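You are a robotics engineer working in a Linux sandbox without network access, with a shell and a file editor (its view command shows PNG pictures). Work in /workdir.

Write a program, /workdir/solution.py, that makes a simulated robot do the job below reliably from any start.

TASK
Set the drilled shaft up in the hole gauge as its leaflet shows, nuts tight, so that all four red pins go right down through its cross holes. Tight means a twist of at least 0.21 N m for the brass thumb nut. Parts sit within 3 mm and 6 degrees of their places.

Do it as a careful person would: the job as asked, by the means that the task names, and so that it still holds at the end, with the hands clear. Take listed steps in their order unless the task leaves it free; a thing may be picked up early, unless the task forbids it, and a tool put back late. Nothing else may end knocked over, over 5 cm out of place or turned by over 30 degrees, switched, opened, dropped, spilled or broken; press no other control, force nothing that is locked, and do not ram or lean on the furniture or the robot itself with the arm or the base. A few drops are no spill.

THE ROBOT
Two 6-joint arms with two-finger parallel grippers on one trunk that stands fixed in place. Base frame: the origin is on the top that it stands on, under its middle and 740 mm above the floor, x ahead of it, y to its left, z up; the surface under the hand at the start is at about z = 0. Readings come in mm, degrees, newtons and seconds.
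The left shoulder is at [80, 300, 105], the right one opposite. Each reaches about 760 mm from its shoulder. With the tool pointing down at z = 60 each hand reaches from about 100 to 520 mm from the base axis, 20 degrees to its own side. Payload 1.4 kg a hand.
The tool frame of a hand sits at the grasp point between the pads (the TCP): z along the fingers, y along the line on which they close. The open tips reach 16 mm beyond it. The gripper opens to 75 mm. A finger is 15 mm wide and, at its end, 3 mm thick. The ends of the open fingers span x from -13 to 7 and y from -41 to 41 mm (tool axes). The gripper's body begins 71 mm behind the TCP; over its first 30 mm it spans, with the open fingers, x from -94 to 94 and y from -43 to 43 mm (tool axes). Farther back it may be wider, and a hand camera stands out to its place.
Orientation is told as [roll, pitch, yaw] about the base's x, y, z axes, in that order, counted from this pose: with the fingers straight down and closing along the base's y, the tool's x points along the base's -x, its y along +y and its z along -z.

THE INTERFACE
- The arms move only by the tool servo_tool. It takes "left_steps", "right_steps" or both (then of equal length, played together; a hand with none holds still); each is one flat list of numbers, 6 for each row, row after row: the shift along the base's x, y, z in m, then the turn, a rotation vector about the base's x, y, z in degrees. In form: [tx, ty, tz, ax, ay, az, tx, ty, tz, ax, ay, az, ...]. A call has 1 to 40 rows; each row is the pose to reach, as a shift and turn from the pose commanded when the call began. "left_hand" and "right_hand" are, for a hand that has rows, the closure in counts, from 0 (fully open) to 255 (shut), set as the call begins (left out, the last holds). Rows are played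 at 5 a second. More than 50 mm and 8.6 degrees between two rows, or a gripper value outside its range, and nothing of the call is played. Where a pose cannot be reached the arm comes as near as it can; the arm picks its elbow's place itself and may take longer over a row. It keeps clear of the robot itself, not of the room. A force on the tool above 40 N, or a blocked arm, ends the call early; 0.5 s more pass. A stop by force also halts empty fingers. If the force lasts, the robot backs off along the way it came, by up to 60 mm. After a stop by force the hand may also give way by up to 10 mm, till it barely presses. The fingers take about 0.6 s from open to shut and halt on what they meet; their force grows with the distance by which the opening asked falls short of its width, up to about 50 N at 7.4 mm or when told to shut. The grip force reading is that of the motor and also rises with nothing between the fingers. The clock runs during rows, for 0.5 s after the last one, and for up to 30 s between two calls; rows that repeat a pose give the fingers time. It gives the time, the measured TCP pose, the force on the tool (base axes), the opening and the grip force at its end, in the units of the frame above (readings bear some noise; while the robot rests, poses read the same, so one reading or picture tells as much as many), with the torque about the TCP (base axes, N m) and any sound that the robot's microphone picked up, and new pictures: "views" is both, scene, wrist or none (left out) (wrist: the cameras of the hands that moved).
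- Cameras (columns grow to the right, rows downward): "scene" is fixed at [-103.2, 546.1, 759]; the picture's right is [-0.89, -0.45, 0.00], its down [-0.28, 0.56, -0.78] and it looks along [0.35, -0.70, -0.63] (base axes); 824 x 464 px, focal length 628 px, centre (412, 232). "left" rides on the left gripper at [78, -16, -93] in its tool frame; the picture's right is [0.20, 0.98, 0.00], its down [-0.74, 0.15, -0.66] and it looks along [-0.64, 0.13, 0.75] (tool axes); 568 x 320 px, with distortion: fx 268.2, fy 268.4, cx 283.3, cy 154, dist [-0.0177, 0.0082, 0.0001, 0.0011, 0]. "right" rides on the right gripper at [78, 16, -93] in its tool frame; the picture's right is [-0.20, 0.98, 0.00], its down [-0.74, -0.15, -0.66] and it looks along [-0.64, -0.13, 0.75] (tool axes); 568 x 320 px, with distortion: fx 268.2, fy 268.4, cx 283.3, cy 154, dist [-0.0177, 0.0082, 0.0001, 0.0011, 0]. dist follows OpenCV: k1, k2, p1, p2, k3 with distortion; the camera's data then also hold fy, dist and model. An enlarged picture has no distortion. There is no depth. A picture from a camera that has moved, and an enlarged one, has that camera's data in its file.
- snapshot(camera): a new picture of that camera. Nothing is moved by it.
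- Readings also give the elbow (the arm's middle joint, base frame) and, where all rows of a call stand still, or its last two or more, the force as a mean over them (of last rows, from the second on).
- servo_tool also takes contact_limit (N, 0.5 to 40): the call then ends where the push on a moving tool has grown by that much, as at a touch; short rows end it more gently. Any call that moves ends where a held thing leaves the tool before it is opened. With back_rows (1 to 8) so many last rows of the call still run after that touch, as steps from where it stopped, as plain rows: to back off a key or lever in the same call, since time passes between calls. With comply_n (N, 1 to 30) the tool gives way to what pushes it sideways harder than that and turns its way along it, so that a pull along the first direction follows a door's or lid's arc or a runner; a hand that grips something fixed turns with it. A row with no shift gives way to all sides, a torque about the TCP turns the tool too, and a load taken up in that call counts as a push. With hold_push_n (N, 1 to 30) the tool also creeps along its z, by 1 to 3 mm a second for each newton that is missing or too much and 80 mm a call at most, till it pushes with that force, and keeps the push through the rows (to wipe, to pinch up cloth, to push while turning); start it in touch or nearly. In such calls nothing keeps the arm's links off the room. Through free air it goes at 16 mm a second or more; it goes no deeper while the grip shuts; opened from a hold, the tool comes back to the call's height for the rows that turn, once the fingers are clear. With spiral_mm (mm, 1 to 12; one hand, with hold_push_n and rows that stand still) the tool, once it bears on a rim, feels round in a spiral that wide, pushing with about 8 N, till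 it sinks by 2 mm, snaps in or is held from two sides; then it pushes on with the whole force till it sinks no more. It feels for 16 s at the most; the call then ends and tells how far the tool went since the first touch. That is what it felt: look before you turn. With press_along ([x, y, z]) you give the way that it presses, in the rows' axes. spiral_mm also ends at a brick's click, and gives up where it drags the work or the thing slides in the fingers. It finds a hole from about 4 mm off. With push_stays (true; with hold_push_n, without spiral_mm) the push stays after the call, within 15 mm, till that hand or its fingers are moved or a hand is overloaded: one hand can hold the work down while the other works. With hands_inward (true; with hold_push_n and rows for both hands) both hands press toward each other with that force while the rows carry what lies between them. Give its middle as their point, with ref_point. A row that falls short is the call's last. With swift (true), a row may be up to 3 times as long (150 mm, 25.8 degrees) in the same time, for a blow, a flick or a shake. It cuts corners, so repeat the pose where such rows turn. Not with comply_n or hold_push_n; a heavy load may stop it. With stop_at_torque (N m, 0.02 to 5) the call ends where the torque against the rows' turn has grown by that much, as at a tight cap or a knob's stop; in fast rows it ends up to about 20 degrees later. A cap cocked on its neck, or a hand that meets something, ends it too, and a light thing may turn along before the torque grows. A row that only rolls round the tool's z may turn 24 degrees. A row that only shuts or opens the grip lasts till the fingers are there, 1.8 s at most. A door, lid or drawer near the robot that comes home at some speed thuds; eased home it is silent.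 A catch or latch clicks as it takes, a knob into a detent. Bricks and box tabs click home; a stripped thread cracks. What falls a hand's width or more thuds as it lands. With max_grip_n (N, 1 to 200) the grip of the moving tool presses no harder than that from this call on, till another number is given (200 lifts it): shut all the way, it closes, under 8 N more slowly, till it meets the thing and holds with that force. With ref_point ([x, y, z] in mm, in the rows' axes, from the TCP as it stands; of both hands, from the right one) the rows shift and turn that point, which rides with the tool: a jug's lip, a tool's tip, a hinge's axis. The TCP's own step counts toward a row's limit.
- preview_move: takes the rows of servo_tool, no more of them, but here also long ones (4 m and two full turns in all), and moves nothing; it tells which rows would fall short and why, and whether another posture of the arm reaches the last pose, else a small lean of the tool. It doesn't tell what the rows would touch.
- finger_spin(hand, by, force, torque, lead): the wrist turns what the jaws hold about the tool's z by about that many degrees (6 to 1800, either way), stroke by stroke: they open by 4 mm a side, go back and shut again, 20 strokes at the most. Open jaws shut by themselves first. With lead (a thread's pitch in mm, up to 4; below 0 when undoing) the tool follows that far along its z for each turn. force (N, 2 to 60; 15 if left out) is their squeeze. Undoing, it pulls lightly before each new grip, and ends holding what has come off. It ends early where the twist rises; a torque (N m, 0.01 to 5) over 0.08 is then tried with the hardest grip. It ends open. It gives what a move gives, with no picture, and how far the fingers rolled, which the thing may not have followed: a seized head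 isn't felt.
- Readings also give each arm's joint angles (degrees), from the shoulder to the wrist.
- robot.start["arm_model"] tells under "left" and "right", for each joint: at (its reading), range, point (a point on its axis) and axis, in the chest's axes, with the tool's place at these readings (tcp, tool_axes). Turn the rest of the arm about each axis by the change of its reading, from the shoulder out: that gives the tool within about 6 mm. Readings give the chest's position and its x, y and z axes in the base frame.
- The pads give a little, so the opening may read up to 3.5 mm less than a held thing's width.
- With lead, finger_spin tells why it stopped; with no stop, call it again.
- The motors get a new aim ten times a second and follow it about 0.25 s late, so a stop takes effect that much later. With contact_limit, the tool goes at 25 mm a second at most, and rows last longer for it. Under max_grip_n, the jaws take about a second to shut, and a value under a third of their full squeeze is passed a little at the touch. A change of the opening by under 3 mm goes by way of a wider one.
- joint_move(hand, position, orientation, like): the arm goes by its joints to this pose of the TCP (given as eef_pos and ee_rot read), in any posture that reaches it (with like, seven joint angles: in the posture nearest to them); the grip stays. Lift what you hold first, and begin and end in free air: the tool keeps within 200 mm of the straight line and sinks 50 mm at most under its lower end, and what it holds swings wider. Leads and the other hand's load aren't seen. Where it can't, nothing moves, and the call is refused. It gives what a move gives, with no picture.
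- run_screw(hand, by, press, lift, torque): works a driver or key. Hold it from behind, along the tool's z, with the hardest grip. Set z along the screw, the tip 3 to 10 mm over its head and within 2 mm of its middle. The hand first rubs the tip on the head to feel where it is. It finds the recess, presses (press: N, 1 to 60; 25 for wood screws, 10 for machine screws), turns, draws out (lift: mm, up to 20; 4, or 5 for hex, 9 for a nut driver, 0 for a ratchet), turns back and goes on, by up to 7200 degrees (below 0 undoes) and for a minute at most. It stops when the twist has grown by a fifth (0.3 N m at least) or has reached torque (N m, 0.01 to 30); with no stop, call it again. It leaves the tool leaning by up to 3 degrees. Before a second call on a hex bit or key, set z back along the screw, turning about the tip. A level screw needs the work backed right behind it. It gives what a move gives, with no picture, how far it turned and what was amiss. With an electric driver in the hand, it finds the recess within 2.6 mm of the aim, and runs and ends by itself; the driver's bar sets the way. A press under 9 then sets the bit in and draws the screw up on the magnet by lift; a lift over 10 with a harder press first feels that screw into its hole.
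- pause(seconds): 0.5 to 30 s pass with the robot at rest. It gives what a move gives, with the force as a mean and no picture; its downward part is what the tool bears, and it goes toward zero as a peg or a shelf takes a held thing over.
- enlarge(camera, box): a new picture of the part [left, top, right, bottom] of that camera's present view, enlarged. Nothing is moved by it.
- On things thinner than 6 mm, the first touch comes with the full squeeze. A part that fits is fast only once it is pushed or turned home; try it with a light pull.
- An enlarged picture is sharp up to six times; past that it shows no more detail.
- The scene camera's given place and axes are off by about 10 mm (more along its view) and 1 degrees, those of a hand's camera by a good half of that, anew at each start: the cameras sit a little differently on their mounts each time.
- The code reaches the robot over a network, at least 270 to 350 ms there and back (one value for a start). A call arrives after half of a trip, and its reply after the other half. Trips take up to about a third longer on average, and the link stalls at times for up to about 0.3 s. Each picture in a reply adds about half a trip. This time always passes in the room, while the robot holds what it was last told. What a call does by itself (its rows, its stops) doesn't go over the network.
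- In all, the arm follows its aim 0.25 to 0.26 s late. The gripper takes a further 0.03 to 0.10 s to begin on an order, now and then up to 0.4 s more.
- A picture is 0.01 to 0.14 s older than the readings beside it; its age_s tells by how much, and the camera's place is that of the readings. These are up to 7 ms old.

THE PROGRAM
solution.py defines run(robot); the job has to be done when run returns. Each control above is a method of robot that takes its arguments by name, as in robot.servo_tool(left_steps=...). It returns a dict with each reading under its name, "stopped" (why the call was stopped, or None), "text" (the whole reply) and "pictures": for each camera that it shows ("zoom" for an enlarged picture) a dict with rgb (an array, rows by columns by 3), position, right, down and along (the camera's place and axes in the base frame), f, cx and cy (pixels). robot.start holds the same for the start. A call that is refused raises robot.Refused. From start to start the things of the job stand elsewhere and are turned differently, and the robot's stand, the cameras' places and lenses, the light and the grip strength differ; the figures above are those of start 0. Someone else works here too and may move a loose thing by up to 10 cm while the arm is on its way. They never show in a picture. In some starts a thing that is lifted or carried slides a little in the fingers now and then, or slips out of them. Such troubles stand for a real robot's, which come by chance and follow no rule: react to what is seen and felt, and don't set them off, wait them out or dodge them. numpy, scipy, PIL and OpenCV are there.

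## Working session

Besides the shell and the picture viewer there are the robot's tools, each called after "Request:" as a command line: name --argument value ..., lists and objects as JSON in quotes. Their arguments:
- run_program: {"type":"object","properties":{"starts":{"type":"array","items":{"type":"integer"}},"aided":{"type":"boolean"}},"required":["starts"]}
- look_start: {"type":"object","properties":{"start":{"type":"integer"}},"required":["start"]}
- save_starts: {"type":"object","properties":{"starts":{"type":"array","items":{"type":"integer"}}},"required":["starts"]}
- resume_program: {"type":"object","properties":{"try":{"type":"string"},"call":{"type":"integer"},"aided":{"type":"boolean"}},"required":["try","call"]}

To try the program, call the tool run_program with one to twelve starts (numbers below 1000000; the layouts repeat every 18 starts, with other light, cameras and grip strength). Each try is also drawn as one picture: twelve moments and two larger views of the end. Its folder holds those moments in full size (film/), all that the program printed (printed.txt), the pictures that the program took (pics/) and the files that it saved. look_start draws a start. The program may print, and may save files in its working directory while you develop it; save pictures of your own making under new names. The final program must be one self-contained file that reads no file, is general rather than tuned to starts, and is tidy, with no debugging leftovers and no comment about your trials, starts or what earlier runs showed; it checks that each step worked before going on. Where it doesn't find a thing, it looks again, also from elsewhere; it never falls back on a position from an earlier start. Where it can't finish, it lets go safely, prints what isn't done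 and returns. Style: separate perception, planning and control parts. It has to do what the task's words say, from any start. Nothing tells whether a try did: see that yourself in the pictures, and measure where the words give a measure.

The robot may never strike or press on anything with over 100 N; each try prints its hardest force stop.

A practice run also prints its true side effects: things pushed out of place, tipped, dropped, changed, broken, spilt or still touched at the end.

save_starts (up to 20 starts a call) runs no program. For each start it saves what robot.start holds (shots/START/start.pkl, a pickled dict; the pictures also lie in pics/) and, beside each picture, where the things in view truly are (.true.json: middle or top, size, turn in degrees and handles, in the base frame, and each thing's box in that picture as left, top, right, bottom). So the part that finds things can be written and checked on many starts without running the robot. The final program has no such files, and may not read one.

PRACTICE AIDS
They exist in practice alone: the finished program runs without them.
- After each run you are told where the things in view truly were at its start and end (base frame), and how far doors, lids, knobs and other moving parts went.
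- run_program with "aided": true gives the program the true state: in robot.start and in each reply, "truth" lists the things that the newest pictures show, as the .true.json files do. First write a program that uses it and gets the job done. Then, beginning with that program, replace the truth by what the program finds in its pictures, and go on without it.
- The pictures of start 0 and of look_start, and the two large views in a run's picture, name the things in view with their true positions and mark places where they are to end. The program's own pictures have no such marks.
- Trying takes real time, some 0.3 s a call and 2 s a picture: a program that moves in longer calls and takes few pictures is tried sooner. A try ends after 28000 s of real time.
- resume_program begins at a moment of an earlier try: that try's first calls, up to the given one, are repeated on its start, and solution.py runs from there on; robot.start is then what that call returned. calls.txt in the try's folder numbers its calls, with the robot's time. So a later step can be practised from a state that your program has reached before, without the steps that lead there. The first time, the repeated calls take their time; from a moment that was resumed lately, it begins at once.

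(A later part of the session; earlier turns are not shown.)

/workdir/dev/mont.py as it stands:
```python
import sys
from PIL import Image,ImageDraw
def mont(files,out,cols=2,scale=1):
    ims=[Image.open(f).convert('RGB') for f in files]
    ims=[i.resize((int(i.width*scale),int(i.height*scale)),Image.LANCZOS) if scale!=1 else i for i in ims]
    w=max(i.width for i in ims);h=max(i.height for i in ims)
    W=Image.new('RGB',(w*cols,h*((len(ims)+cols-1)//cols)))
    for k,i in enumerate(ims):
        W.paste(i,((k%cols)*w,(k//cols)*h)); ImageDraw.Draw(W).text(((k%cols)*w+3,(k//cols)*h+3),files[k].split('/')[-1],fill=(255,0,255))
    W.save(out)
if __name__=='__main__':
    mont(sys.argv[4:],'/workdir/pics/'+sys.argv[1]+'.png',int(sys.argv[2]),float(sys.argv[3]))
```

```bash
cd /workdir/dev/src; cat 60_control.py; cat ../harness.py
```

```text
# ======================================================================================
# Control: one arm
# ======================================================================================

# The angle by which friction lets each joint rest off its command; the signs keep the TCP quiet.
SLACK = np.array([0.35, 0.7, -0.8, 0.5, 0.55, 0.4])
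GRIP_FORCE = 60


class Trouble(Exception):
    """A step did not go as planned."""


class Deadlock(Exception):
    """Nothing more can be done for the job."""


class Stopped(Trouble):
    """The robot ended a move early."""


class Arm:
    """Moves one arm by motor angles, and shakes its joints free of friction where it must be exact."""

    def __init__(self, robot, side):
        self.robot, self.side, self.model = robot, side, ArmModel(side)
        self.cast = Picture(robot.start["pictures"][side]).colour_cast()
        self._take(robot.start)
        self.command = self.read
        self.lead = np.zeros(3)     # by which the robot's own aim lies beyond command, to make up for sag
        self.astray = False         # whether the last long move ended far from its goal
        self.load = None            # pose of the held thing in the tool's frame

    def _take(self, reply):
        self.reply = reply
        angles = Rotation.from_euler("xyz", reply[self.side + "_ee_rot"], degrees=True)
        self.read = pose(reply[self.side + "_eef_pos"], angles.as_matrix() @ DOWN)
        self.joints = np.array(reply[self.side + "_joint angles"], float)[[0, 1, 3, 4, 5, 6]]
        exact = solve_joints(self.side, self.read)
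        if exact is not None and np.abs(exact - self.joints).max() < 0.3:
            self.joints = exact
        self.opening = reply[self.side + "_gripper_width"]

    @property
    def tool(self):
        return self.model.tool(self.joints)

    @property
    def aim(self):
        """The commanded motor angles, kept off the ends of their ranges."""
        joints = solve_joints(self.side, self.command)
        return within_range(self.joints if joints is None else joints)

    def reach(self, tool):
        joints = leaning(self.model, tool)
        if joints is None:
            raise Trouble("the %s arm cannot reach %s" % (self.side, tool[:3, 3].round()))
        return joints

    def play(self, postures, opening=None, look=False, **options):
        """Plays one row for each posture."""
        if opening is not None:
            options[self.side + "_hand"] = int(np.clip(round((75.2 - opening) / 0.2955), 0, 255))
        for first in range(0, len(postures), 40):
            tools = [tool_pose(self.side, joints) for joints in postures[first:first + 40]]
            rows = [np.r_[(tool - self.command)[:3, 3] / 1000, turn_vector(tool[:3, :3] @ self.command[:3, :3].T)]
                    for tool in tools]
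            if look and first + 40 >= len(postures):
                options["views"] = "wrist"
            try:
                self._take(self.robot.servo_tool(**{self.side + "_steps": np.ravel(rows).tolist()}, **options))
            except self.robot.Refused as refusal:
                raise Trouble("a move was refused: %s" % refusal) from refusal
            self.command = tools[-1]
            shortfall = "".join(str(note) for key, note in self.reply.items() if "out of reach" in key)
            if shortfall or self.reply["stopped"]:
                self.resume(shortfall)
            trace('play', self, len(rows), options)  #DEV
            if self.reply["stopped"]:
                raise Stopped("the %s arm was %s" % (self.side, self.reply["stopped"]))
            if shortfall:
                trace('short', shortfall, self.joints)  #DEV
                raise Trouble("the %s arm fell short of a pose" % self.side)

    def resume(self, shortfall=""):
        """Takes the command to be where the arm stands, but for a joint that the robot has sent to its end."""
        joints = self.joints.copy()
        for number in re.findall(r"joint ([1-6]) at its end", shortfall):
            k = int(number) - 1
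            joints[k] = min(JOINT_LOW[k], JOINT_HIGH[k], key=lambda end: abs(end - joints[k]))
        self.command = tool_pose(self.side, joints) @ inverse(tool_pose(self.side, self.joints)) @ self.read
        self.lead = np.zeros(3)

    def timed(self, leg, pace):
        """Postures along a leg, at most pace mm apart, that begin and end gently."""
        dense = np.vstack([np.linspace(a, b, 4)[:-1] for a, b in zip(leg, leg[1:])] + [leg[-1]])
        tools = [tool_pose(self.side, joints) for joints in dense]
        moves = [as_move(inverse(a) @ b) for a, b in zip(tools, tools[1:])]
        effort = np.r_[0, np.cumsum([max(norm(m[:3]) / pace, norm(m[3:]) / 7.5) + 1e-6 for m in moves])]
        count = int(1.3 * effort[-1]) + 1
        shares = np.arange(1, count + 1) / count
        eased = effort[-1] * (shares - 0.3 * np.sin(2 * np.pi * shares) / (2 * np.pi))
        return list(np.column_stack([np.interp(eased, effort, column) for column in dense.T]))

    def follow(self, legs, pace=40, **options):
        """Moves through free air; an arm that twice ends far off has its command elsewhere than it is thought to be."""
        legs = [[self.aim] + list(legs[0])] + list(legs[1:])
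        postures = [joints for leg in legs for joints in self.timed(leg, pace)]
        self.play(postures + postures[-1:] * 2, **options)
        before, self.astray = self.astray, norm(self.read[:3, 3] - self.command[:3, 3]) > 18
        if self.astray:
            if before:
                self.resume()
            raise Trouble("the %s arm did not get where it was sent" % self.side)

    def glide(self, tool, pace=2.0, strength=1.3, fade=4, **options):
        """Goes straight to a tool pose, pace mm a row, with a shaking that then fades."""
        start = self.model.tool(self.aim)
        change = as_move(inverse(start) @ tool)
        count = 1 + int(max(norm(change[:3]) / pace, norm(change[3:]) / 2))
        postures = [self.reach(blend(start, tool, (i + 1) / count)) for i in range(count)]
        strengths = np.r_[[strength] * count, np.linspace(strength, 0.8, fade), 0]
        postures += postures[-1:] * (fade + 1)
        signs = (-1) ** np.arange(len(postures))[::-1]
        self.play(list(postures + np.outer(signs * strengths, SLACK)), **options)

    def settle(self, tool, pace=4.0, **options):
        """Comes to rest exactly at a tool pose in free air, and takes what is left over into account."""
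        self.glide(tool, pace, 2.2, 9, **options)
        lead = self.lead + 0.7 * (self.command[:3, 3] - self.read[:3, 3])
        if norm(lead) < 8:
            self.command, self.lead = blend(self.command, self.read, 0.7), lead

    def stir(self, tool, radius):
        """Goes round a tool pose in a level spiral, out and in again, with shaking."""
        shares = np.linspace(0, 1, 24)
        postures = [self.reach(shifted(tool, rot_z(900 * share) @ X * radius * np.sin(np.pi * share)))
                    for share in shares]
        self.play(list(postures + np.outer(1.3 * (-1) ** np.arange(len(shares)), SLACK)))

    def draw_away(self, tool, *manner, **options):
        """Glides toward a tool pose as far as the arm reaches."""
        start = self.model.tool(self.aim)
        for share in (1, 0.7, 0.4):
            if straight(self.model, start, blend(start, tool, share), 2):
                return self.glide(blend(start, tool, share), *manner, **options)

    def back_off(self, **options):
        self.draw_away(self.model.tool(self.aim) @ pose(-STAND_OFF * Z), 6, 1.0, 1, **options)

    def rise(self, height, aside=0, **options):
        self.draw_away(shifted(self.model.tool(self.aim), height * Z + aside), 4, **options)

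    def grip(self, opening):
        self.play([self.aim] * 3, opening=opening, max_grip_n=GRIP_FORCE)

    def view(self):
        """What the hand's camera shows now."""
        def enlarge(box):
            return Picture(self.robot.enlarge(camera=self.side, box=box)["pictures"]["zoom"], self.cast)

        pictures = self.reply.get("pictures") or {}
        if self.side not in pictures:
            pictures = self.robot.snapshot(camera=self.side)["pictures"]
        return View(Picture(pictures[self.side], self.cast), self.model, self.joints, self.opening, enlarge)
"""dev harness: runs lib with tracing into log.txt and overlay jpgs"""
from dbg import *
import sys,lib,os,time,traceback,copy
class Log:
    def __init__(s,robot): s.f=open('log.txt','a');s.n=0;s.plays=[];s.job=None;s.robot=robot;s.clock=0;s.t0=time.time();os.makedirs('ov',exist_ok=True)
    def w(s,*a): print('%4.0f'%s.clock,*a,file=s.f,flush=True)
    def pic(s,tag,view,items):
        s.n+=1;back=inverse(view.camera);it=[(sh,back@T) for sh,T in items];cv=[(view.fingers,inverse(view.model.mount),0)]
        ps=[view.pictures[0]]
        if len(view.pictures)>1 and items:
            c=carry(it[0][1],it[0][0].corners.mean(0));ps.append(min(view.pictures[:0:-1],key=lambda p:norm(p.project(c)-p.size/2)))
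        ims=[draw(p,it,1,cv) for p in ps];h=max(i.shape[0] for i in ims)
        cv2.imwrite('ov/%03d.jpg'%s.n,np.hstack([np.pad(i,((0,h-i.shape[0]),(0,0),(0,0))) for i in ims])[...,::-1],[1,92]);return '#%d'%s.n
    def dump(s,tag,k,view,fit,guess):
        ps=[]
        for p in view.pictures[:1]+view.pictures[1:][-2:]:
            q=copy.copy(p);q.rgb=cv2.imencode('.jpg',p.rgb.astype(np.uint8),[1,97,cv2.IMWRITE_JPEG_SAMPLING_FACTOR,cv2.IMWRITE_JPEG_SAMPLING_FACTOR_444])[1];ps.append(q)
        b=s.job.bench
        with open('views.pkl','ab') as f: pickle.dump(dict(n=s.n,tag=tag,kind=getattr(k,'name','gauge'),pics=ps,model=view.model,joints=view.joints,opening=s.job.arms[view.model.side].opening,pose=fit.pose,score=fit.score,guess=guess,frame=b.frame,seated=list(b.seated),loose=[(t.kind.name,t.pose) for t in b.loose]),f)
    def __call__(s,tag,*a):
        r1=lambda x:np.round(np.asarray(x,float),1).tolist()
        if tag=='job': s.job=a[0]
        elif tag=='play':
            arm=a[0];s.clock=arm.reply['clock'];s.plays.append((s.clock,arm.side,a[1],sys._getframe(3).f_code.co_name,sys._getframe(4).f_code.co_name,arm.aim,arm.joints,arm.load is not None))
            if arm.reply['stopped']: s.w('STOP',arm.side,arm.reply['stopped'],arm.opening,r1(arm.tool[:3,3]))
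        elif tag=='spin':
            arm=a[0];s.clock=arm.reply['clock'];s.w('spin',a[1],'|',arm.reply['stopped'],'|',[l for l in arm.reply['text'].split('\n') if not l.startswith(('left_','right_','chest','clock'))],r1(arm.tool[:3,3]),arm.joints.round(),arm.opening)
        elif tag in('cand','confirm','at grip','load','check','gauge'):
            k,view,fit,x,guess=a;sh=k if tag=='gauge' else k.shape
            p=s.pic(tag,view,[(sh,fit.pose)]) if tag!='confirm' or len(view.pictures)>1 or fit.score<.6 else ''
            if p and tag!='gauge' or fit.score<.75 and tag=='gauge': s.dump(tag,k,view,fit,guess)
            s.w('   ',tag,getattr(k,'name',''),'s%.2f v%.2f'%(fit.score,fit.seen),r1(fit.pose[:3,3]) if tag in('cand','confirm') else '',r1(x) if tag!='cand' else round(x,2),p)
        elif tag=='sight':
            seat,m,cmd,arm=a;s.w('  sight',seat.name,r1(m),'cmd',r1(cmd[:3,3]-seat.pose[:3,3]),'F',arm.reply[arm.side+'_ft_force'],'w',arm.opening)
        elif tag=='search':
            side,t,view,b=a;s.w('search',side,r1(t),{k.name:b.missing(k) for k in LOOSE_KINDS if b.missing(k)},s.pic(tag,view,[(t.kind.shape,t.pose) for t in b.loose]) if view else None)
        elif tag=='plan':
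            try:
                j=copy.copy(s.job.__dict__);j['move']=None;j['arms']={h:{k:v for k,v in x.__dict__.items() if k not in('robot','reply')} for h,x in s.job.arms.items()};j['active']=s.job.active and s.job.active.side
                P=pickle.Pickler(open('state_%d.pkl'%s.calls,'wb'));K=(BASE,)+LOOSE_KINDS;P.persistent_id=lambda o:K.index(o) if isinstance(o,Kind) else None;P.dump(j)
            except Exception as e: s.w('nopickle',e)
        elif tag=='move':
            seat,m=a;seat=m and m.seat or seat
            tl=lambda h:angle_between((h.pose@m.grip.tool)[:3,2],-Z)*(1 if (h.pose@m.grip.tool)[2,0]>-.05 else -1)
            s.w('MOVE call',s.calls,'real %.0f'%(time.time()-s.t0),seat.name,m and '%s c%.0f from %s tilt %.0f>%.0f open %.0f>%.0f w%.0f %s'%(m.side,m.cost,m.thing.pose[:3,3].round(),tl(m.take),tl(m.put),m.take.opening,m.put.opening,m.grip.width,'short %.0f'%(m.put.pose[2,3]-seat.pose[2,3]) if m.seat else 'relay %s'%m.put.pose[:3,3].round()))
        elif tag=='calibrated': m,f,n,mis=a;s.w('calibrated',m.side,n,'%.2f'%mis,'frame',r1(f[:3,3]),'%.1f'%heading(f[:3,0]),'off',r1(m.offsets),'mount',r1(as_move(inverse(MOUNTS[m.side])@m.mount)))
        elif tag=='route':
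            if a[0]<-6 or a[1]>1: s.w('   route %.0f'%a[0],a[1])
        else: s.w(tag,*[r1(x) if isinstance(x,np.ndarray) else x for x in a])
class Calls:
    def __init__(s,robot,log): s._r=robot;s._l=log;log.calls=0
    def __getattr__(s,k):
        v=getattr(s._r,k)
        if k in('start','Refused'): return v
        def f(**kw): s._l.calls+=1;return v(**kw)
        return f
def load_state(f):
    U=pickle.Unpickler(open(f,'rb'));U.persistent_load=lambda i:((BASE,)+LOOSE_KINDS)[i];st=U.load()
    for h,m in st['models'].items(): m.bounds=ArmModel(h).bounds
    b=st['bench'];b.__dict__.setdefault('phantoms',[]);st.setdefault('looks_left',300)
    for t in b.loose+list(b.seated.values()): t.__dict__.setdefault('hemmed_in',False)
    if not hasattr(b,'outskirts'): n=Bench(b.frame);b.outskirts,b.cells,b.unseen,b.hints=n.outskirts,n.cells,n.unseen,[]
    return st
def arm_drops(log):
    f='/workdir/dev/drops.txt';todo=open(f).read().split() if os.path.exists(f) else [];follow=lib.Arm.follow;rng=np.random.default_rng()
    def dropping(arm,legs,pace=40,**o):
        name=arm.load is not None and log.job.bench.held.kind.name.replace(' ','_')
        if name not in todo: return follow(arm,legs,pace,**o)
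        todo.remove(name);legs=[[arm.aim]+list(legs[0])]+list(legs[1:]);P=[j for leg in legs for j in arm.timed(leg,pace)]
        n=max(1,int(len(P)*rng.uniform(*((.62,.92) if 'late' in todo else (.15,.9)))));arm.play(P[:n]);log.w('DROP',name,(arm.tool@arm.load)[:3,3].round())
        arm.play((P[n:]+P[-1:]*2)[:2],opening=arm.opening+10);arm.grip(0);raise Stopped('emulated slip')
    lib.Arm.follow=dropping
def arm_stop(log):
    if not os.path.exists('/workdir/dev/stop.txt'): return
    n=[int(open('/workdir/dev/stop.txt').read())];stroke=lib.Job.stroke
    def counted(*a):
        n[0]-=1
        if n[0]<0: raise RuntimeError('dev stop')
        return stroke(*a)
    lib.Job.stroke=counted
def run(robot,body=None):
    log=Log(robot);lib.TRACE.append(log);arm_drops(log);arm_stop(log)
    try: (body or lib.run)(Calls(robot,log))
    except Exception as e: log.w('EXC',traceback.format_exc()[-900:]);print('EXC',repr(e))
    pickle.dump(log.plays,open('plays.pkl','wb'))
    log.w('END real %.0f cpu %.0f'%(time.time()-log.t0,time.process_time()))
    if log.job and log.job.bench: print('seated',len(log.job.bench.seated),'clock',log.clock)
def restore(robot,f):
    class R:
        start=None
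        def __getattr__(s,k): return getattr(robot,k)
    r=R();r.start=robot.pause(seconds=.5);st=load_state(f);job=Job.__new__(Job);arms={}
    for h,d in st['arms'].items():
        a=Arm.__new__(Arm);a.lead=np.zeros(3);a.astray=False;a.__dict__.update(d);a.robot=robot;a._take(r.start);arms[h]=a
    job.__dict__.update(st);job.arms=arms;job.active=arms.get(st['active']);trace('job',job);return job
def resume(f,then=None):
    def body(robot):
        job=restore(robot,f);robot._l.calls+=int(f.split('_')[-1][:-4])
        if then: return then(job)
        job.assemble();job.withdraw();print("undone",len(job.undone()))
    return lambda robot: run(robot,body)
```

```bash
cd /workdir/dev; P=../runs/044_start169/pics; ls $P/*.png | tail -60 | xargs -n1 basename | tr '\n' ' '; F=$(ls $P/*.png | tail -16); python3 mont.py a 4 0.62 $F; python3 - <<'E'
import json,glob
for f in sorted(glob.glob('/workdir/runs/044_start169/pics/*.json'))[-230:]:
    if 'zoom' in f: continue
    d=json.load(open(f)); print(f.split('/')[-1],[round(x) for x in d['position']],[round(x,2) for x in d['along']])
E
```

```text
675_zoom.png 676_zoom.png 677_zoom.png 678_zoom.png 681_right.png 682_zoom.png 684_left.png 685_zoom.png 686_zoom.png 687_zoom.png 688_zoom.png 690_right.png 691_zoom.png 693_left.png 694_zoom.png 695_zoom.png 696_zoom.png 697_zoom.png 698_zoom.png 700_right.png 701_zoom.png 703_left.png 705_zoom.png 706_zoom.png 707_zoom.png 708_zoom.png 710_right.png 711_zoom.png 713_left.png 714_zoom.png 715_zoom.png 716_zoom.png 717_zoom.png 718_zoom.png 719_zoom.png 721_right.png 722_zoom.png 724_left.png 725_zoom.png 726_zoom.png 727_zoom.png 728_zoom.png 730_right.png 732_zoom.png 734_left.png 735_zoom.png 736_zoom.png 737_zoom.png 738_zoom.png 739_zoom.png 740_zoom.png 742_right.png 743_zoom.png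 745_left.png 746_zoom.png 747_zoom.png 748_zoom.png 749_zoom.png 751_right.png 752_zoom.png 422_left.json [286, -32, 182] [0.03, 0.66, -0.75]
430_left.json [286, -32, 181] [0.03, 0.66, -0.75]
437_left.json [286, -32, 180] [0.03, 0.66, -0.75]
450_left.json [212, 43, 228] [0.63, 0.02, -0.78]
453_right.json [422, -20, 100] [-0.33, 0.91, -0.26]
456_right.json [404, 12, 58] [-0.35, 0.9, -0.25]
458_right.json [405, 12, 54] [-0.36, 0.9, -0.24]
461_right.json [405, 10, 72] [-0.35, 0.9, -0.25]
463_right.json [248, -72, 247] [0.23, 0.17, -0.96]
466_right.json [244, -70, 236] [0.25, 0.16, -0.96]
468_right.json [243, -72, 226] [0.25, 0.16, -0.95]
470_right.json [243, -71, 217] [0.25, 0.17, -0.95]
472_right.json [244, -72, 209] [0.25, 0.17, -0.95]
474_right.json [244, -72, 201] [0.25, 0.16, -0.95]
478_right.json [210, -74, 225] [0.24, 0.17, -0.96]
481_left.json [237, 144, 214] [0.1, 0.41, -0.91]
484_left.json [222, 137, 168] [0.14, 0.39, -0.91]
487_left.json [226, 137, 168] [0.12, 0.39, -0.91]
490_left.json [228, 136, 210] [0.13, 0.4, -0.91]
492_left.json [291, -61, 243] [0.03, 0.43, -0.9]
494_left.json [288, -68, 229] [0.02, 0.44, -0.9]
496_left.json [292, -68, 231] [0.01, 0.44, -0.9]
498_left.json [292, -67, 221] [0.01, 0.44, -0.9]
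500_left.json [291, -68, 213] [0.02, 0.44, -0.9]
502_left.json [291, -68, 205] [0.02, 0.44, -0.9]
504_left.json [291, -68, 196] [0.02, 0.44, -0.9]
506_left.json [291, -66, 196] [0.02, 0.43, -0.9]
510_left.json [299, -56, 235] [0.01, 0.43, -0.9]
514_right.json [198, 68, 152] [-0.03, 0.93, -0.36]
517_left.json [110, 126, 236] [0.34, 0.51, -0.79]
526_right.json [231, 112, 106] [-0.42, 0.83, -0.35]
529_right.json [210, 129, 77] [-0.44, 0.83, -0.35]
537_left.json [243, 274, 155] [-0.65, -0.2, -0.73]
544_left.json [148, 113, 258] [0.07, 0.33, -0.94]
548_right.json [251, 115, 103] [-0.56, 0.77, -0.32]
552_left.json [176, 205, 267] [0.41, -0.09, -0.91]
558_right.json [240, 102, 105] [-0.51, 0.82, -0.26]
561_left.json [173, 187, 267] [0.4, -0.15, -0.91]
569_right.json [254, 118, 114] [-0.57, 0.76, -0.32]
572_left.json [177, 206, 268] [0.41, -0.1, -0.91]
578_right.json [255, 118, 111] [-0.57, 0.76, -0.32]
581_left.json [174, 187, 268] [0.4, -0.15, -0.91]
589_right.json [237, 103, 106] [-0.51, 0.82, -0.26]
592_left.json [176, 206, 267] [0.41, -0.09, -0.91]
598_right.json [255, 119, 112] [-0.57, 0.76, -0.31]
601_left.json [174, 187, 268] [0.4, -0.15, -0.91]
609_right.json [239, 104, 107] [-0.51, 0.82, -0.26]
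612_left.json [173, 187, 268] [0.39, -0.15, -0.91]
620_right.json [253, 116, 109] [-0.57, 0.76, -0.32]
623_left.json [176, 207, 269] [0.41, -0.1, -0.91]
629_right.json [239, 102, 106] [-0.51, 0.82, -0.26]
633_left.json [175, 187, 269] [0.39, -0.15, -0.91]
640_right.json [237, 104, 106] [-0.51, 0.82, -0.26]
643_left.json [177, 207, 269] [0.41, -0.1, -0.91]
649_right.json [255, 116, 108] [-0.57, 0.76, -0.31]
652_left.json [173, 186, 267] [0.4, -0.14, -0.91]
661_right.json [253, 119, 114] [-0.57, 0.76, -0.32]
664_left.json [177, 206, 267] [0.41, -0.1, -0.91]
670_right.json [239, 103, 104] [-0.51, 0.82, -0.25]
673_left.json [175, 187, 269] [0.39, -0.15, -0.91]
681_right.json [238, 104, 105] [-0.51, 0.82, -0.26]
684_left.json [177, 206, 267] [0.41, -0.1, -0.91]
690_right.json [256, 118, 112] [-0.57, 0.76, -0.32]
693_left.json [174, 187, 268] [0.4, -0.14, -0.91]
700_right.json [253, 119, 112] [-0.57, 0.76, -0.32]
703_left.json [177, 206, 267] [0.41, -0.09, -0.91]
710_right.json [254, 116, 114] [-0.57, 0.76, -0.31]
713_left.json [173, 188, 268] [0.4, -0.15, -0.91]
721_right.json [240, 104, 103] [-0.51, 0.82, -0.26]
724_left.json [178, 205, 269] [0.41, -0.1, -0.91]
730_right.json [239, 102, 105] [-0.51, 0.82, -0.26]
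734_left.json [172, 186, 268] [0.4, -0.15, -0.91]
742_right.json [239, 106, 104] [-0.51, 0.82, -0.26]
745_left.json [176, 205, 266] [0.41, -0.09, -0.91]
751_right.json [256, 119, 111] [-0.57, 0.76, -0.31]
```

View /workdir/pics/a.png

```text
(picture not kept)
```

```bash
cd /workdir/dev/src; sed -n 95,400p 40_bench.py
```

```text
    return other if ratings[2] > 1.12 * max(ratings[:2]) else fit


def refine_loose_nut(view, fit, covers, level):
    """As refine_ends, for a nut whose middle rests at a level whichever way up it lies."""
    other, eye = refine_ends(view, NUT, fit, covers), view.camera[:3, 3]
    if other is not fit:
        sight = carry(other.pose, NUT.middle) - eye
        other.pose = shifted(other.pose, sight * ((level - eye[2]) / sight[2] - 1))
    return other


def refine_placed_nut(view, fit, covers):
    """As refine_ends, for a nut that may also hang crooked on its stud."""
    if 0.45 < fit.score < 0.9:
        covariance = spread(3, (20, 20, 1), pose(NUT.heart))
        other = view.fit(NUT.shape, fit.pose, covariance, covers, (4, 2, 1, 0.6), scatter(fit.pose, covariance, 30))
        fit = other if other.score > max(fit.score + 0.06, 0.72) else fit
    return refine_ends(view, NUT, fit, covers)


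def tumbles(kind, frame, heart, eye):
    """Poses of a thing that rests aslant against others, where eye sees a footprint's frame and its heart."""
    if kind.size < 50:
        spins = range(0, 180, 30) if kind is VEE else [0]
        angles = itertools.product(range(0, 360, 30), range(15, 180, 30), spins)
        rotations, hearts = [rot_z(yaw) @ rot_x(tilt) @ rot_z(spin) for yaw, tilt, spin in angles], [heart]
    else:
        across = unit(np.cross(heart - eye, frame[:3, 0]))
        angles = itertools.product(range(-30, 31, 10), range(-60, 61, 30) if kind is BAR else [0])
        rotations = [turn(slant * across) @ frame[:3, :3] @ rot_x(roll) for slant, roll in angles]
        hearts = [eye + (heart - eye) * (level - eye[2]) / (heart[2] - eye[2]) for level in range(15, 80, 15)]
    return [pose(point, rotation) @ pose(-kind.heart) for point in hearts for rotation in rotations]


def level_spread(place, shift, height, tilt, yaw):
    """Covariance of a thing's pose from its deviations along and about the room's axes."""
    return spread((shift, shift, height), (tilt, tilt, yaw), pose(rotation=place[:3, :3].T))


def level_grid(low, high, step, level):
    x, y = np.mgrid[low[0]:high[0]:step, low[1]:high[1]:step]
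    return np.dstack([x, y, np.full(x.shape, float(level))])


def within(points, area):
    """Which points lie over an area, given by its low and its high corner."""
    return np.all((points[..., :2] >= area[0]) & (points[..., :2] <= area[1]), axis=-1)


def footprint_masks(footprint, yaw):
    """The inside of a footprint, and a band around it."""
    length, width = footprint
    reach = int((np.hypot(length, width) + 18) / CELL)
    x, y = np.tensordot(rot_z(-yaw)[:2, :2], CELL * np.mgrid[-reach:reach + 1, -reach:reach + 1], 1)
    gap = np.hypot(x, y) - length if length < ROUND else np.maximum(np.abs(x) - length, np.abs(y) - width)
    masks = ramp(-gap, 0, width / 2), (gap > 2) & (gap < 9 + min(width, 20) / 3)
    return [(mask / mask.sum()).astype(np.float32) for mask in masks]


def footprints(view, lie, area, most):
    """Where in an area (low and high corner) a lie's tint fills its footprint: (merit, frame), best first."""
    (length, width), (low, high) = lie.footprint, np.asarray(area, float)
    grid = level_grid(low - length, high + length, CELL, lie.level)
    pixels, shown = view.shows(grid)
    grid = grid[..., :2]
    if not shown.any():
        return []
    tint = lie.tint(cv2.blur(view.pictures[0].rgb, (3, 3))).astype(np.float32)
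    tint = cv2.remap(tint, pixels.astype(np.float32), None, cv2.INTER_LINEAR)
    maps = np.dstack([tint * shown, shown]).astype(np.float32)
    yaws = [0] if length < ROUND else np.arange(0, 90 if length == width else 180, np.clip(40 * width / length, 3, 10))
    merits = []
    for yaw in yaws:
        inside, around = (cv2.filter2D(maps, -1, mask, borderType=cv2.BORDER_CONSTANT)
                          for mask in footprint_masks(lie.footprint, yaw))
        merits.append((inside[..., 0] / (inside[..., 1] + 0.05) - around[..., 0] / (around[..., 1] + 0.05))
                      * ramp(inside[..., 1], 0.15, 0.7))
    merit = np.max(merits, axis=0) * within(grid, area)
    found = []
    while len(found) < most and merit.max() > 0.25:
        cell = np.unravel_index(merit.argmax(), merit.shape)
        frame = pose((*grid[cell], 0), rot_z(yaws[int(np.argmax([m[cell] for m in merits]))]))
        found.append((float(merit[cell]), frame))
        x, y = np.moveaxis((grid - grid[cell]) @ frame[:2, :2], -1, 0)
        merit[(np.abs(x) < length + 5) & (np.abs(y) < width + 5)] = 0
    return found


class Thing:
    """A thing with its pose, the height at which its middle rests and the distance it was measured from."""

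    def __init__(self, kind, place):
        self.kind, self.pose, self.distance = kind, place, np.inf
        self.level = self.middle[2]
        self.hemmed_in = False      # whether the fingers have failed to get round it

    @property
    def middle(self):
        return carry(self.pose, self.kind.middle)

    @property
    def heart(self):
        return carry(self.pose, self.kind.heart)

    @property
    def corners(self):
        return carry(self.pose, self.kind.shape.corners)

    @property
    def boxes(self):
        return [upright_box(*box, self.pose) for box in self.kind.boxes]


def find_base(view, area):
    """The best fit of the gauge's base in a view, or None."""
    fits = []
    for _, frame in footprints(view, BASE.lies[0], area, 2):
        covariance = level_spread(frame, 15, 15, 5, 5)
        fits.append(view.fit(BASE.shape, frame, covariance, (), (20, 10, 5, 2.5, 1.5)))
        if fits[-1].score < 0.8:
            begins = scatter(frame, level_spread(frame, 15, 15, 2, 2), 24)
            fits.append(view.fit(BASE.shape, frame, covariance, (), (16, 8, 4, 2.5, 1.5), begins))
    return max((fit for fit in fits if fit.score > 0.65 and fit.seen > 0.5), key=lambda fit: fit.merit, default=None)


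def sight_base(view, frame):
    """The fit of the base in a view, where it is known to be about at frame; or None."""
    fit = view.fit(BASE.shape, frame, spread(8, 3), (), (12, 6, 3, 1.5, 1))
    if fit.score < 0.75:
        fit = find_base(view, (frame[:2, 3] - 70, frame[:2, 3] + 70))
        if fit and fit.pose[:3, 0] @ frame[:3, 0] < 0:
            fit.pose = fit.pose @ pose(rotation=rot_z(180))
    return fit if fit and fit.score > 0.68 and fit.seen > 0.4 else None


class Bench:
    """What is known of the gauge, of the parts that sit in it and of those that lie around."""

    def __init__(self, frame):
        self.frame = frame
        self.gauge, self.loose, self.seated, self.held = BASE.shape, [], {}, None
        self.rest, self.hints, self.looks = [], [], []
        self.strayed, self.upset = set(), set()     # kinds that have been lost, and that may have toppled
        self.phantoms = []                          # things that a closer look did not bear out
        x, y = frame[:2, 3]
        self.area = np.array([(50, y - 430), (x + 180, y + 290)])
        self.outskirts = self.area + [(-60, -140), (20, 140)]
        self.cells = level_grid(*self.outskirts, 20, 10)
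        self.unseen = within(self.cells, self.area) * 1.0

    @property
    def things(self):
        return [Thing(BASE, self.frame)] + self.loose + list(self.seated.values())

    def missing(self, kind):
        return kind.count - sum(thing.kind is kind for thing in self.things + [self.held] if thing)

    @property
    def incomplete(self):
        return any(self.missing(kind) for kind in LOOSE_KINDS)

    def in_gauge(self, thing):
        return inverse(self.frame) @ thing.pose

    def spares(self, kind):
        return [thing for thing in self.loose if thing.kind is kind]

    def mark(self, seat, filled):
        """Notes whether a seat is filled; what sits in it helps to fix the gauge in pictures."""
        self.seated.pop(seat.name, None)
        if filled:
            self.seated[seat.name] = Thing(seat.kind, self.frame @ seat.pose)
        self.gauge = Shape()
        self.gauge.join(BASE.shape, pose())
        for other in SEATS:
            if other.name in self.seated:
                self.gauge.join(other.kind.shape, other.pose)

    def covers(self, view, target, size, without=None):
        """The known things that may stand between the camera and a ball around a point."""
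        eye = view.camera[:3, 3]
        return [(thing.kind.shape, thing.pose) for thing in self.things
                if thing is not without and line_distances(thing.middle, eye, target) < thing.kind.size + size]

    def measure(self, view, thing, guess, covariance, reaches, begins=()):
        covers = self.covers(view, thing.middle, thing.kind.size, thing)
        fit = view.fit(thing.kind.shape, guess, covariance, covers, reaches, begins)
        near = norm(thing.middle - view.camera[:3, 3]) < NEAR
        if near and thing.kind is NUT:
            return refine_loose_nut(view, fit, covers, thing.level)
        return refine_ends(view, PIN, fit, covers) if near and thing.kind is PIN and abs(guess[2, 2]) < 0.7 else fit

    def confirm(self, view, thing):
        """Measures a loose thing anew; gives whether it is there, or None if the view cannot tell."""
        distance = norm(thing.middle - view.camera[:3, 3])
        if distance > 400 or not view.shows(thing.middle)[1]:
            return None
        guess = shifted(thing.pose, (thing.level - thing.middle[2]) * Z)
        covariance = level_spread(guess, 4, 1.5, 2, 3 if thing.kind.size > 50 else 8)
        if thing.kind is SHAFT:
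            covariance[3, 3] = 12 ** 2
        begins = scatter(guess, covariance, 0 if distance > NEAR else 40 if thing.kind is SHAFT else 10)
        fit = self.measure(view, thing, guess, covariance, (4, 2, 1.2, 0.7), begins)
        if thing.kind is SHAFT and distance < NEAR:
            fit = refine_shaft(view, fit, self.covers(view, thing.middle, SHAFT.size, thing))
        trace('confirm', thing.kind, view, fit, distance, guess)  #DEV
        doubtful = thing.kind in (VEE, NUT) and distance < NEAR and fit.score < 0.85
        if doubtful and self.reconsider(view, thing, fit.score):
            return True
        if fit.seen > 0.3 and fit.score > thing.kind.found - 0.1:
            if distance < thing.distance + 20:
                thing.pose, thing.distance = fit.pose, distance
            return True
        return False if fit.seen > 0.6 and fit.score < 0.55 * thing.kind.found and distance < 290 else None

    def reconsider(self, view, thing, score):
        """Tries all ways in which a thing may lie where it is; gives whether one beats a score and is taken over."""
        kind = thing.kind
        if kind not in self.upset:
            return False
        frame = pose((*thing.heart[:2], thing.level - thing.middle[2] + thing.corners[:, 2].min()))
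        fit, other = max((self.identify(view, kind, lie, frame, thing) for lie in kind.lies),
                         key=lambda pair: pair[0].score)
        trace('cand', thing.kind, view, fit, -1, frame)  #DEV
        if fit.score < ASLANT:
            fit, other = self.identify_aslant(view, kind, kind.lies[0], frame, thing)
        if fit.seen < 0.5 or fit.score < max(score + 0.07, ASLANT):
            return False
        thing.pose, thing.level, thing.distance = other.pose, other.level, other.distance
        return True

    def sight_gauge(self, view, frame, seat=None):
        """The gauge's pose as a view shows it, where it is about at frame and a seat may be filled; or None."""
        covers = [(thing.kind.shape, thing.pose) for thing in self.loose + [self.held]
                  if thing and norm(thing.middle - frame[:3, 3]) < 200]
        covers += [(seat.kind.shape, frame @ seat.pose)] if seat else []
        covariance = spread(2.5, 0.8)
        fit = view.fit(self.gauge, frame, covariance, covers, (4, 2, 1, 0.6))
        if fit.score < 0.72:
            fit = view.fit(self.gauge, frame, covariance, covers, (4, 2, 1, 0.6), scatter(frame, 2 * covariance, 12))
        trace('gauge', self.gauge, view, fit, as_move(inverse(frame) @ fit.pose), frame)  #DEV
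        return fit.pose if fit.score > 0.45 else None

    def sight_seat(self, view, frame, seat):
        """The pose, in the gauge's frame, of a part that stands in or on a seat; None if none is seen."""
        guess = frame @ seat.pose
        covariance = level_spread(guess, 1.0, seat.entry, 1.0 if seat.kind is BAR else 2.5, 2)
        begins = [shifted(guess, height * Z) for height in np.arange(0, seat.entry + 2, 3)]
        if seat.kind is SHAFT:
            covariance = spread((1, 0.7, 2), (40, 1, 1))
            begins += rolls(guess)
        view.zoom(np.vstack([carry(begin, np.clip(seat.kind.shape.corners, -45, 45)) for begin in begins]), 6)
        covers = [(self.gauge, frame)]
        fit = view.fit(seat.kind.shape, guess, covariance, covers, (3, 1.5, 0.8, 0.5), begins)
        if seat.kind is PIN:
            fit = refine_ends(view, PIN, fit, covers)
        elif seat.kind is NUT:
            fit = refine_placed_nut(view, fit, covers)
        trace('check', seat.kind, view, fit, np.array(misfit(seat, inverse(frame) @ fit.pose)), guess)  #DEV
        return inverse(frame) @ fit.pose if fit.score > seat.kind.found - 0.1 and fit.seen > 0.25 else None

    def sight_load(self, view, tool, load):
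        """The pose in the hand of the held thing, which may have slid from where it was; or None."""
        kind, guess, pads = self.held.kind, tool @ load, inverse(load) @ pose(8 * Z)
        view.zoom(carry(guess, np.clip(kind.shape.corners, -45, 45)), 10)
        covariance = spread((1.5, 0.7, 1.5), (4 if kind is SHAFT else 1.5, 3, 1.5), pads)
        covers = self.covers(view, carry(guess, kind.middle), kind.size)
        fit = view.fit(kind.shape, guess, covariance, covers, (3, 1.5, 0.8, 0.5))
        if fit.score < 0.88:
            covariance = spread((5, 0.7, 5), (15 if kind is SHAFT else 1.5, 6 if kind.size > 50 else 15, 1.5), pads)
            slid = view.fit(kind.shape, guess, covariance, covers, (3, 1.5, 0.8, 0.5), scatter(guess, covariance, 40))
            if slid.score > max(fit.score + 0.06, 0.75) and slid.support > fit.support:
                fit = slid
        trace('load', kind, view, fit, as_move(inverse(tool) @ fit.pose @ inverse(load)), guess)  #DEV
        return inverse(tool) @ fit.pose if fit.score > 0.5 else None

    def solids(self, kind, without=None):
        """The robot's feet and the known things, but for what a kind is kept in."""
        things = [thing for thing in self.things if thing is not without and (thing.kind, kind) != (HOLDER, PIN)]
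        rest = [] if kind is SHAFT else self.rest
        return Obstacles(ROBOT_BOXES + [box for thing in things for box in thing.boxes] + rest)

    def taken(self, point, kind):
        """Whether a point lies in or close to something else than a thing of a kind that is sought."""
        return self.solids(kind).clearance(np.r_[point, 0][None], -99) < 5

    def hidden(self, view, point):
        """Whether a known thing stands between the camera and a point."""
        return any(shape.hides(carry(inverse(place), view.camera[:3, 3]), carry(inverse(place), [point]), -0.5)[0]
                   for shape, place in self.covers(view, point, 0))

    def haunts(self, kind):
        """The lies in which a kind is sought, each with its area; what has fallen may lie on other things."""
        area = self.outskirts if kind in self.strayed else self.area
        if kind not in self.upset:
            return [(lie, area) for lie in kind.lies if not lie.fallen]
        plate = Thing(BASE, self.frame).corners[:, :2]
        floors = [(0, area), (PLATE, plate)]
        floors += [(thing.corners[:, 2].max(), thing.corners[:, :2])
                   for thing in self.spares(HOLDER) + self.spares(BAR)]
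        if kind in (BAR, SHAFT):
            floors.append((PLATE + 31, plate))
        if "bar" in self.seated:
            floors.append((BAR_LEVEL + 12, plate))
        return [(lie._replace(level=lie.level + top, poses=[shifted(place, top * Z) for place in lie.poses]),
```

```bash
cd /workdir/dev; P=../runs/044_start169/pics; F=$(ls $P/*.png | awk -F/ '{n=substr($NF,1,3)+0; if (n>=514 && n<=549 && ($NF !~ /zoom/ || n==515|| n==527 || n==530|| n==531|| n==538 || n==549)) print}'); python3 mont.py a 3 0.8 $F; sed -n 462,520p ../runs/044_start169/calls.txt | awk '{printf "%s %s %s; ", $1,$2,$4}'; ls ../runs/043_start169 | head -30
```

```text
462 1268.7 enlarge; 463 1269.2 enlarge; 464 1269.9 enlarge; 465 1270.5 enlarge; 466 1271.1 enlarge; 467 1271.8 enlarge; 468 1272.5 enlarge; 469 1286.1 servo_tool; 470 1293.7 servo_tool; 471 1294.3 enlarge; 472 1298.4 servo_tool; 473 1300.9 servo_tool; 474 1302.7 servo_tool; 475 1305.5 servo_tool; 476 1325.0 servo_tool; 477 1334.0 servo_tool; 478 1335.7 servo_tool; 479 1338.6 servo_tool; 480 1353.3 servo_tool; 481 1353.8 enlarge; 482 1357.8 servo_tool; 483 1360.5 servo_tool; 484 1362.1 servo_tool; 485 1365.1 servo_tool; 486 1374.3 servo_tool; 487 1375.6 servo_tool; 488 1376.2 enlarge; 489 1376.8 enlarge; 490 1391.4 servo_tool; 491 1399.2 servo_tool; 492 1399.7 enlarge; 493 1407.8 servo_tool; 494 1413.3 servo_tool; 495 1413.9 enlarge; 496 1414.5 enlarge; 497 1415.3 enlarge; 498 1416.0 enlarge; 499 1431.6 servo_tool; 500 1439.4 servo_tool; 501 1439.9 enlarge; 502 1448.1 servo_tool; 503 1453.4 servo_tool; 504 1454.1 enlarge; 505 1454.6 enlarge; 506 1455.3 enlarge; 507 1456.0 enlarge; 508 1456.6 enlarge; 509 1472.9 servo_tool; 510 1480.7 servo_tool; 511 1481.3 enlarge; 512 1489.3 servo_tool; 513 1494.8 servo_tool; 514 1495.5 enlarge;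 515 1496.0 enlarge; 516 1496.8 enlarge; 517 1497.5 enlarge; 518 1513.0 servo_tool; 519 1520.8 servo_tool; 520 1521.3 enlarge; calls.txt
film
film.png
pics
printed.txt
solution.py
```

View /workdir/pics/a.png

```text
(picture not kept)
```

```bash
cd /workdir/dev/src; sed -n 400,509p 40_bench.py; sed -n 1,110p 50_routes.py
```

```text
        return [(lie._replace(level=lie.level + top, poses=[shifted(place, top * Z) for place in lie.poses]),
                 (outline.min(0), outline.max(0)))
                for top, outline in floors for lie in kind.lies if not (top and lie.kept)]

    def identify(self, view, kind, lie, frame, without=None):
        """The best fit among the poses that share a footprint, and the thing in that pose."""
        things = [Thing(kind, frame @ place) for place in lie.poses]
        view.zoom(np.vstack([thing.corners for thing in things]), 5)
        covers = self.covers(view, things[0].middle, kind.size, without)
        spreads = [level_spread(thing.pose, 5, 1.5, 2, 3 if kind.size > 50 else 10) for thing in things]
        rough = [view.fit(kind.shape, thing.pose, covariance, covers, (6, 3, 1.5))
                 for thing, covariance in zip(things, spreads)]
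        best = int(np.argmax([fit.merit for fit in rough]))
        thing, begins = things[best], scatter(rough[best].pose, spreads[best] / 3, 16 * (kind is SHAFT))
        fit = view.fit(kind.shape, thing.pose, spreads[best], covers, (2, 1.5, 1, 0.6), begins)
        if kind is SHAFT:
            fit = refine_shaft(view, fit, covers)
        elif kind is NUT and kind in self.upset:
            fit = refine_loose_nut(view, fit, covers, thing.level)
        thing.pose, thing.distance = fit.pose, norm(thing.middle - view.camera[:3, 3])
        return fit, thing

    def identify_aslant(self, view, kind, lie, frame, without=None):
        """As identify, for a thing that may lean in any way on the table or on known things."""
        eye, heart = view.camera[:3, 3], frame[:3, 3] + lie.level * Z
        covers, supports = self.covers(view, heart, kind.size, without), self.solids(kind, without)
        fits = [Fit(place) for place in tumbles(kind, frame, heart, eye)]
        for keep, reaches, slack in ((24, (7, 4), 20), (5, (4, 2.5, 1.5), 12), (1, (2, 1.2, 0.6), 7)):
            fits = [view.fit(kind.shape, fit.pose, level_spread(fit.pose, 6, 12, 15, 15), covers, reaches)
                    for fit in fits]
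            fits = [fit for fit in fits if abs(supports.clearance(kind.spheres_at(fit.pose))) < slack]
            fits = sorted(fits, key=lambda fit: -fit.merit)[:keep] or [Fit(frame)]
        fit = refine_shaft(view, fits[0], covers) if kind is SHAFT else fits[0]
        trace('cand', kind, view, fit, -2, frame)  #DEV
        thing = Thing(kind, fit.pose)
        thing.distance = norm(thing.middle - eye)
        return fit, thing

    def leads(self, view, kind):
        """Where a view hints at a thing of a kind: (merit, lie, frame, outline of the footprint), best first."""
        leads = []
        for lie, area in self.haunts(kind):
            for merit, frame in footprints(view, lie, area, kind.count + 1):
                heart = frame[:3, 3] + lie.level * Z
                if not self.taken(heart, kind) and (kind.size > 50 or not self.hidden(view, heart)):
                    outline = np.array([(1, 0), (-1, 0), (0, 1), (0, -1)]) * lie.footprint @ frame[:3, :2].T
                    leads.append((merit, lie, frame, heart + outline))
        return sorted(leads, key=lambda lead: -lead[0])

    def discover(self, view, kind):
        """Adds the things of a kind that a view shows well, and notes where it hints at others."""
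        def apart(point, others):
            return all(norm(unit(point - eye) - unit(other - eye)) * norm(point - eye) > 9 for other in others)

        eye, found, clear = view.camera[:3, 3], [], []
        for merit, lie, frame, outline in self.leads(view, kind):
            heart = outline.mean(0)
            if norm(heart - eye) < 400 and merit > 0.35 and view.shows(heart + 0.8 * (outline - heart))[1].all():
                fit, thing = self.identify(view, kind, lie, frame)
                trace('cand', kind, view, fit, merit, frame)  #DEV
                found.append((fit.score - 0.03 * lie.fallen, fit, thing))
                clear.append((lie, frame, heart))
                merit *= max(fit.score, 0.6 * (kind in self.upset))
            self.hints.append((merit, kind, heart + 1.15 * (outline - heart)))
        settled, tried = [thing.heart for rank, _, thing in found if rank > 0.82], []
        for lie, frame, heart in clear if kind in self.upset else ():
            if len(tried) < 2 and apart(heart, settled + tried):
                tried.append(heart)
                fit, thing = self.identify_aslant(view, kind, lie, frame)
                if fit.score > ASLANT:
                    found.append((fit.score - 0.08, fit, thing))
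        least, hearts = kind.found if len(self.looks) > 10 else max(kind.found, 0.72), []
        for _, fit, thing in sorted(found, key=lambda entry: -entry[0]):
            refuted = sum(other.kind is kind and norm(other.heart - thing.heart) < 15 for other in self.phantoms)
            if (fit.score > least + 0.04 * min(refuted, 3) and fit.seen > (0.45 if kind is PIN else 0.7)
                    and self.missing(kind) and apart(thing.heart, hearts)):
                hearts.append(thing.heart)
                self.loose.append(thing)
                if kind is SHAFT and not self.rest and thing.level > 20:
                    level = pose((*thing.middle[:2], 21), rot_z(heading(fit.pose[:3, 0])))
                    self.rest = [upright_box(*box, level) for box in SHAFT_REST]

    def review(self, view):
        """Checks the loose things in a view and looks in it for those that are missing."""
        for thing in list(self.loose):
            if self.confirm(view, thing) is False:
                self.lose(thing, thing.middle)
        for kind in LOOSE_KINDS:
            if self.missing(kind):
                self.discover(view, kind)
        distances = np.linalg.norm(self.cells - view.camera[:3, 3], axis=-1)
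        self.unseen *= np.where(view.shows(self.cells)[1], 0.1 + 0.9 * ramp(distances, 300, 480), 1)

    def lose(self, thing, point, fallen=False):
        """Gives up what is known of a thing, which is likely to be near a point."""
        if fallen:
            self.upset.add(thing.kind)
        else:
            self.phantoms.append(thing)
        self.loose = [other for other in self.loose if other is not thing]
        self.strayed.add(thing.kind)
        self.unseen = 0.2 * self.unseen + np.exp(-(np.linalg.norm(self.cells[..., :2] - point[:2], axis=-1) / 110) ** 2)
        self.hints, self.looks = [], []

    def doubt(self, kind):
        """Makes the next search for a kind go over everything anew."""
        self.strayed.add(kind)
        self.upset.add(kind)
        self.unseen[:] = 1
        self.hints, self.looks = [], []


# ======================================================================================
# Planning: free space, routes and viewpoints
# ======================================================================================

MARGIN = 3.0        # kept from the ends of the joints' ranges
INWARD = 80.0       # turned farther than this by its first joint, an arm comes close to the mast
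CLIMB_COST = 0.03   # the clearance that a way must gain for each millimetre that it goes higher
HUB = np.array([-5.0, 100, 70, 90, 0])      # the arm drawn in and high, whatever the first joint's angle
PARK = np.r_[-35, HUB]
FREE_SPOTS = [(0, -0.22, 1), (0, -0.36, 1), (0.5, -0.25, 1), (-0.5, -0.25, 1)]     # lines of sight past the fingers


class Obstacles:
    """The table and boxes with rounded upright edges, each given as (pose, half sizes, radius)."""

    def __init__(self, boxes):
        backs = np.array([inverse(box[0]) for box in boxes])
        self.turns, self.shifts = backs[:, :3, :3].transpose(0, 2, 1), backs[:, None, :3, 3]
        self.radii = np.array([[box[2]] for box in boxes], float)
        self.cores = np.array([[box[1]] for box in boxes], float) - self.radii[..., None] * (1, 1, 0)

    def _distances(self, points, chosen=slice(None)):
        gaps = np.abs(points @ self.turns[chosen] + self.shifts[chosen]) - self.cores[chosen]
        x, y, z = gaps[..., 0], gaps[..., 1], gaps[..., 2]
        flat = np.hypot(np.maximum(x, 0), np.maximum(y, 0)) + np.minimum(np.maximum(x, y), 0) - self.radii[chosen]
        return np.hypot(np.maximum(flat, 0), np.maximum(z, 0)) + np.minimum(np.maximum(flat, z), 0)

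    def gaps(self, spheres, table=0.0):
        """The gaps, up to 40, from the spheres to the table (taken as lying at that height) and to each box."""
        middle = spheres[:, :3].mean(0)
        size = (np.linalg.norm(spheres[:, :3] - middle, axis=1) + spheres[:, 3]).max()
        gaps = self._distances(middle[None])[:, 0] - size
        near = gaps < 40
        if near.any():
            gaps[near] = (self._distances(spheres[:, :3], near) - spheres[:, 3]).min(1)
        return np.minimum(np.r_[(spheres[:, 2] - spheres[:, 3]).min() - table, gaps], 40)

    def clearance(self, spheres, table=0.0):
        return float(self.gaps(spheres, table).min())


def upright_box(low, high, radius=0.0, frame=np.eye(4)):
    low, high = np.array(low, float), np.array(high, float)
    return frame @ pose((low + high) / 2), (high - low) / 2, radius


ROBOT_BOXES = [upright_box((22, -402, 0), (98, -198, 20)), upright_box((22, 198, 0), (98, 402, 20)),
               upright_box((-55, -55, 0), (55, 55, 30), 55)]
UNKNOWN_LAYER = upright_box((60, -900, 0), (480, 900, 60))


def obstacles_of(bench, without=None, extra=()):
    """The known things, the leaflets behind the gauge, and the other kit to its left unless a thing lies on that."""
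    frame = bench.frame
    kit = [upright_box((-900, -108, 0), (-294, 130, 40), 0, frame),
           upright_box((-340, 75, 0), (-302, 115, 100), 0, frame),
           upright_box((-900, -130, 0), (-400, 130, 145), 0, frame)]
    kit = [box for box in kit if not without or Obstacles([box]).clearance(np.r_[without.middle, 0][None], -99) > 5]
    leaflets = upright_box((-900, 0, 0), (300, 30, 330), 0, frame @ pose(186 * Y, rot_x(-25)))
    boxes = [box for thing in bench.things if thing is not without for box in thing.boxes]
    return Obstacles(ROBOT_BOXES + [leaflets] + kit + bench.rest + boxes + list(extra))


def within_range(joints):
    return np.clip(joints, JOINT_LOW + MARGIN - 1, joint_tops(joints) - MARGIN + 1)


def leaning(model, tool):
    """Motor angles for a tool pose, leant outward about the TCP as far as the arm's reach asks.

    The roll, which leaning does not help, may fall a little short.
    """
    axis = unit(np.cross(tool[:3, 3] - model.foot, Z))
    for lean in itertools.chain(np.arange(0, 6, 0.5), range(6, 60, 3)):
        joints = model.joints(pose(tool[:3, 3], turn(lean * axis) @ tool[:3, :3]))
        if joints is not None and np.all(np.abs(within_range(joints) - joints) <= (0, 0, 0, 0, 0, 3)):
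            return within_range(joints)
    return None


def straight(model, start, goal, step=10.0):
    """Motor angles along the straight way between two tool poses; None if it leaves the reach."""
    count = 1 + int(norm(goal[:3, 3] - start[:3, 3]) / step)
    postures = [leaning(model, blend(start, goal, (i + 1) / count)) for i in range(count)]
    return None if any(joints is None for joints in postures) else postures


def arch(model, start, goal, spare_room):
    """The room to spare, and legs of motor angles that go up, across and down no higher than need be."""
    ends = [model.tool(joints) for joints in (start, goal)]
    best, most, merit = [], -np.inf, -np.inf
    for height in (0, 70, 85, 100, 115, 130, 145, 160, 200, 250, 300):
        if merit >= -CLIMB_COST * height:
            break
        climbs = [straight(model, end, shifted(end, (height - end[2, 3]) * Z), 20) if height > end[2, 3] + 5 else []
                  for end in ends]
        if any(climb is None for climb in climbs) or (height and not any(climbs)):
            continue
        up, down = [start] + climbs[0], climbs[1][::-1] + [goal]
        across = list(np.linspace(up[-1], down[0], 2 + int(np.abs((up[-1] - down[0]) * (3, 3, 3, 2, 2, 1)).max() / 9)))
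        spare = min(0, *map(spare_room, up[1:] + across + down[:-1]))
        if spare - CLIMB_COST * height > merit:
            best, most, merit = [leg for leg in (up, across, down) if len(leg) > 1], spare, spare - CLIMB_COST * height
    return most, best


def via_postures(start, goal):
    """High postures by way of which an arm may get from one posture to another; the plainest first."""
```

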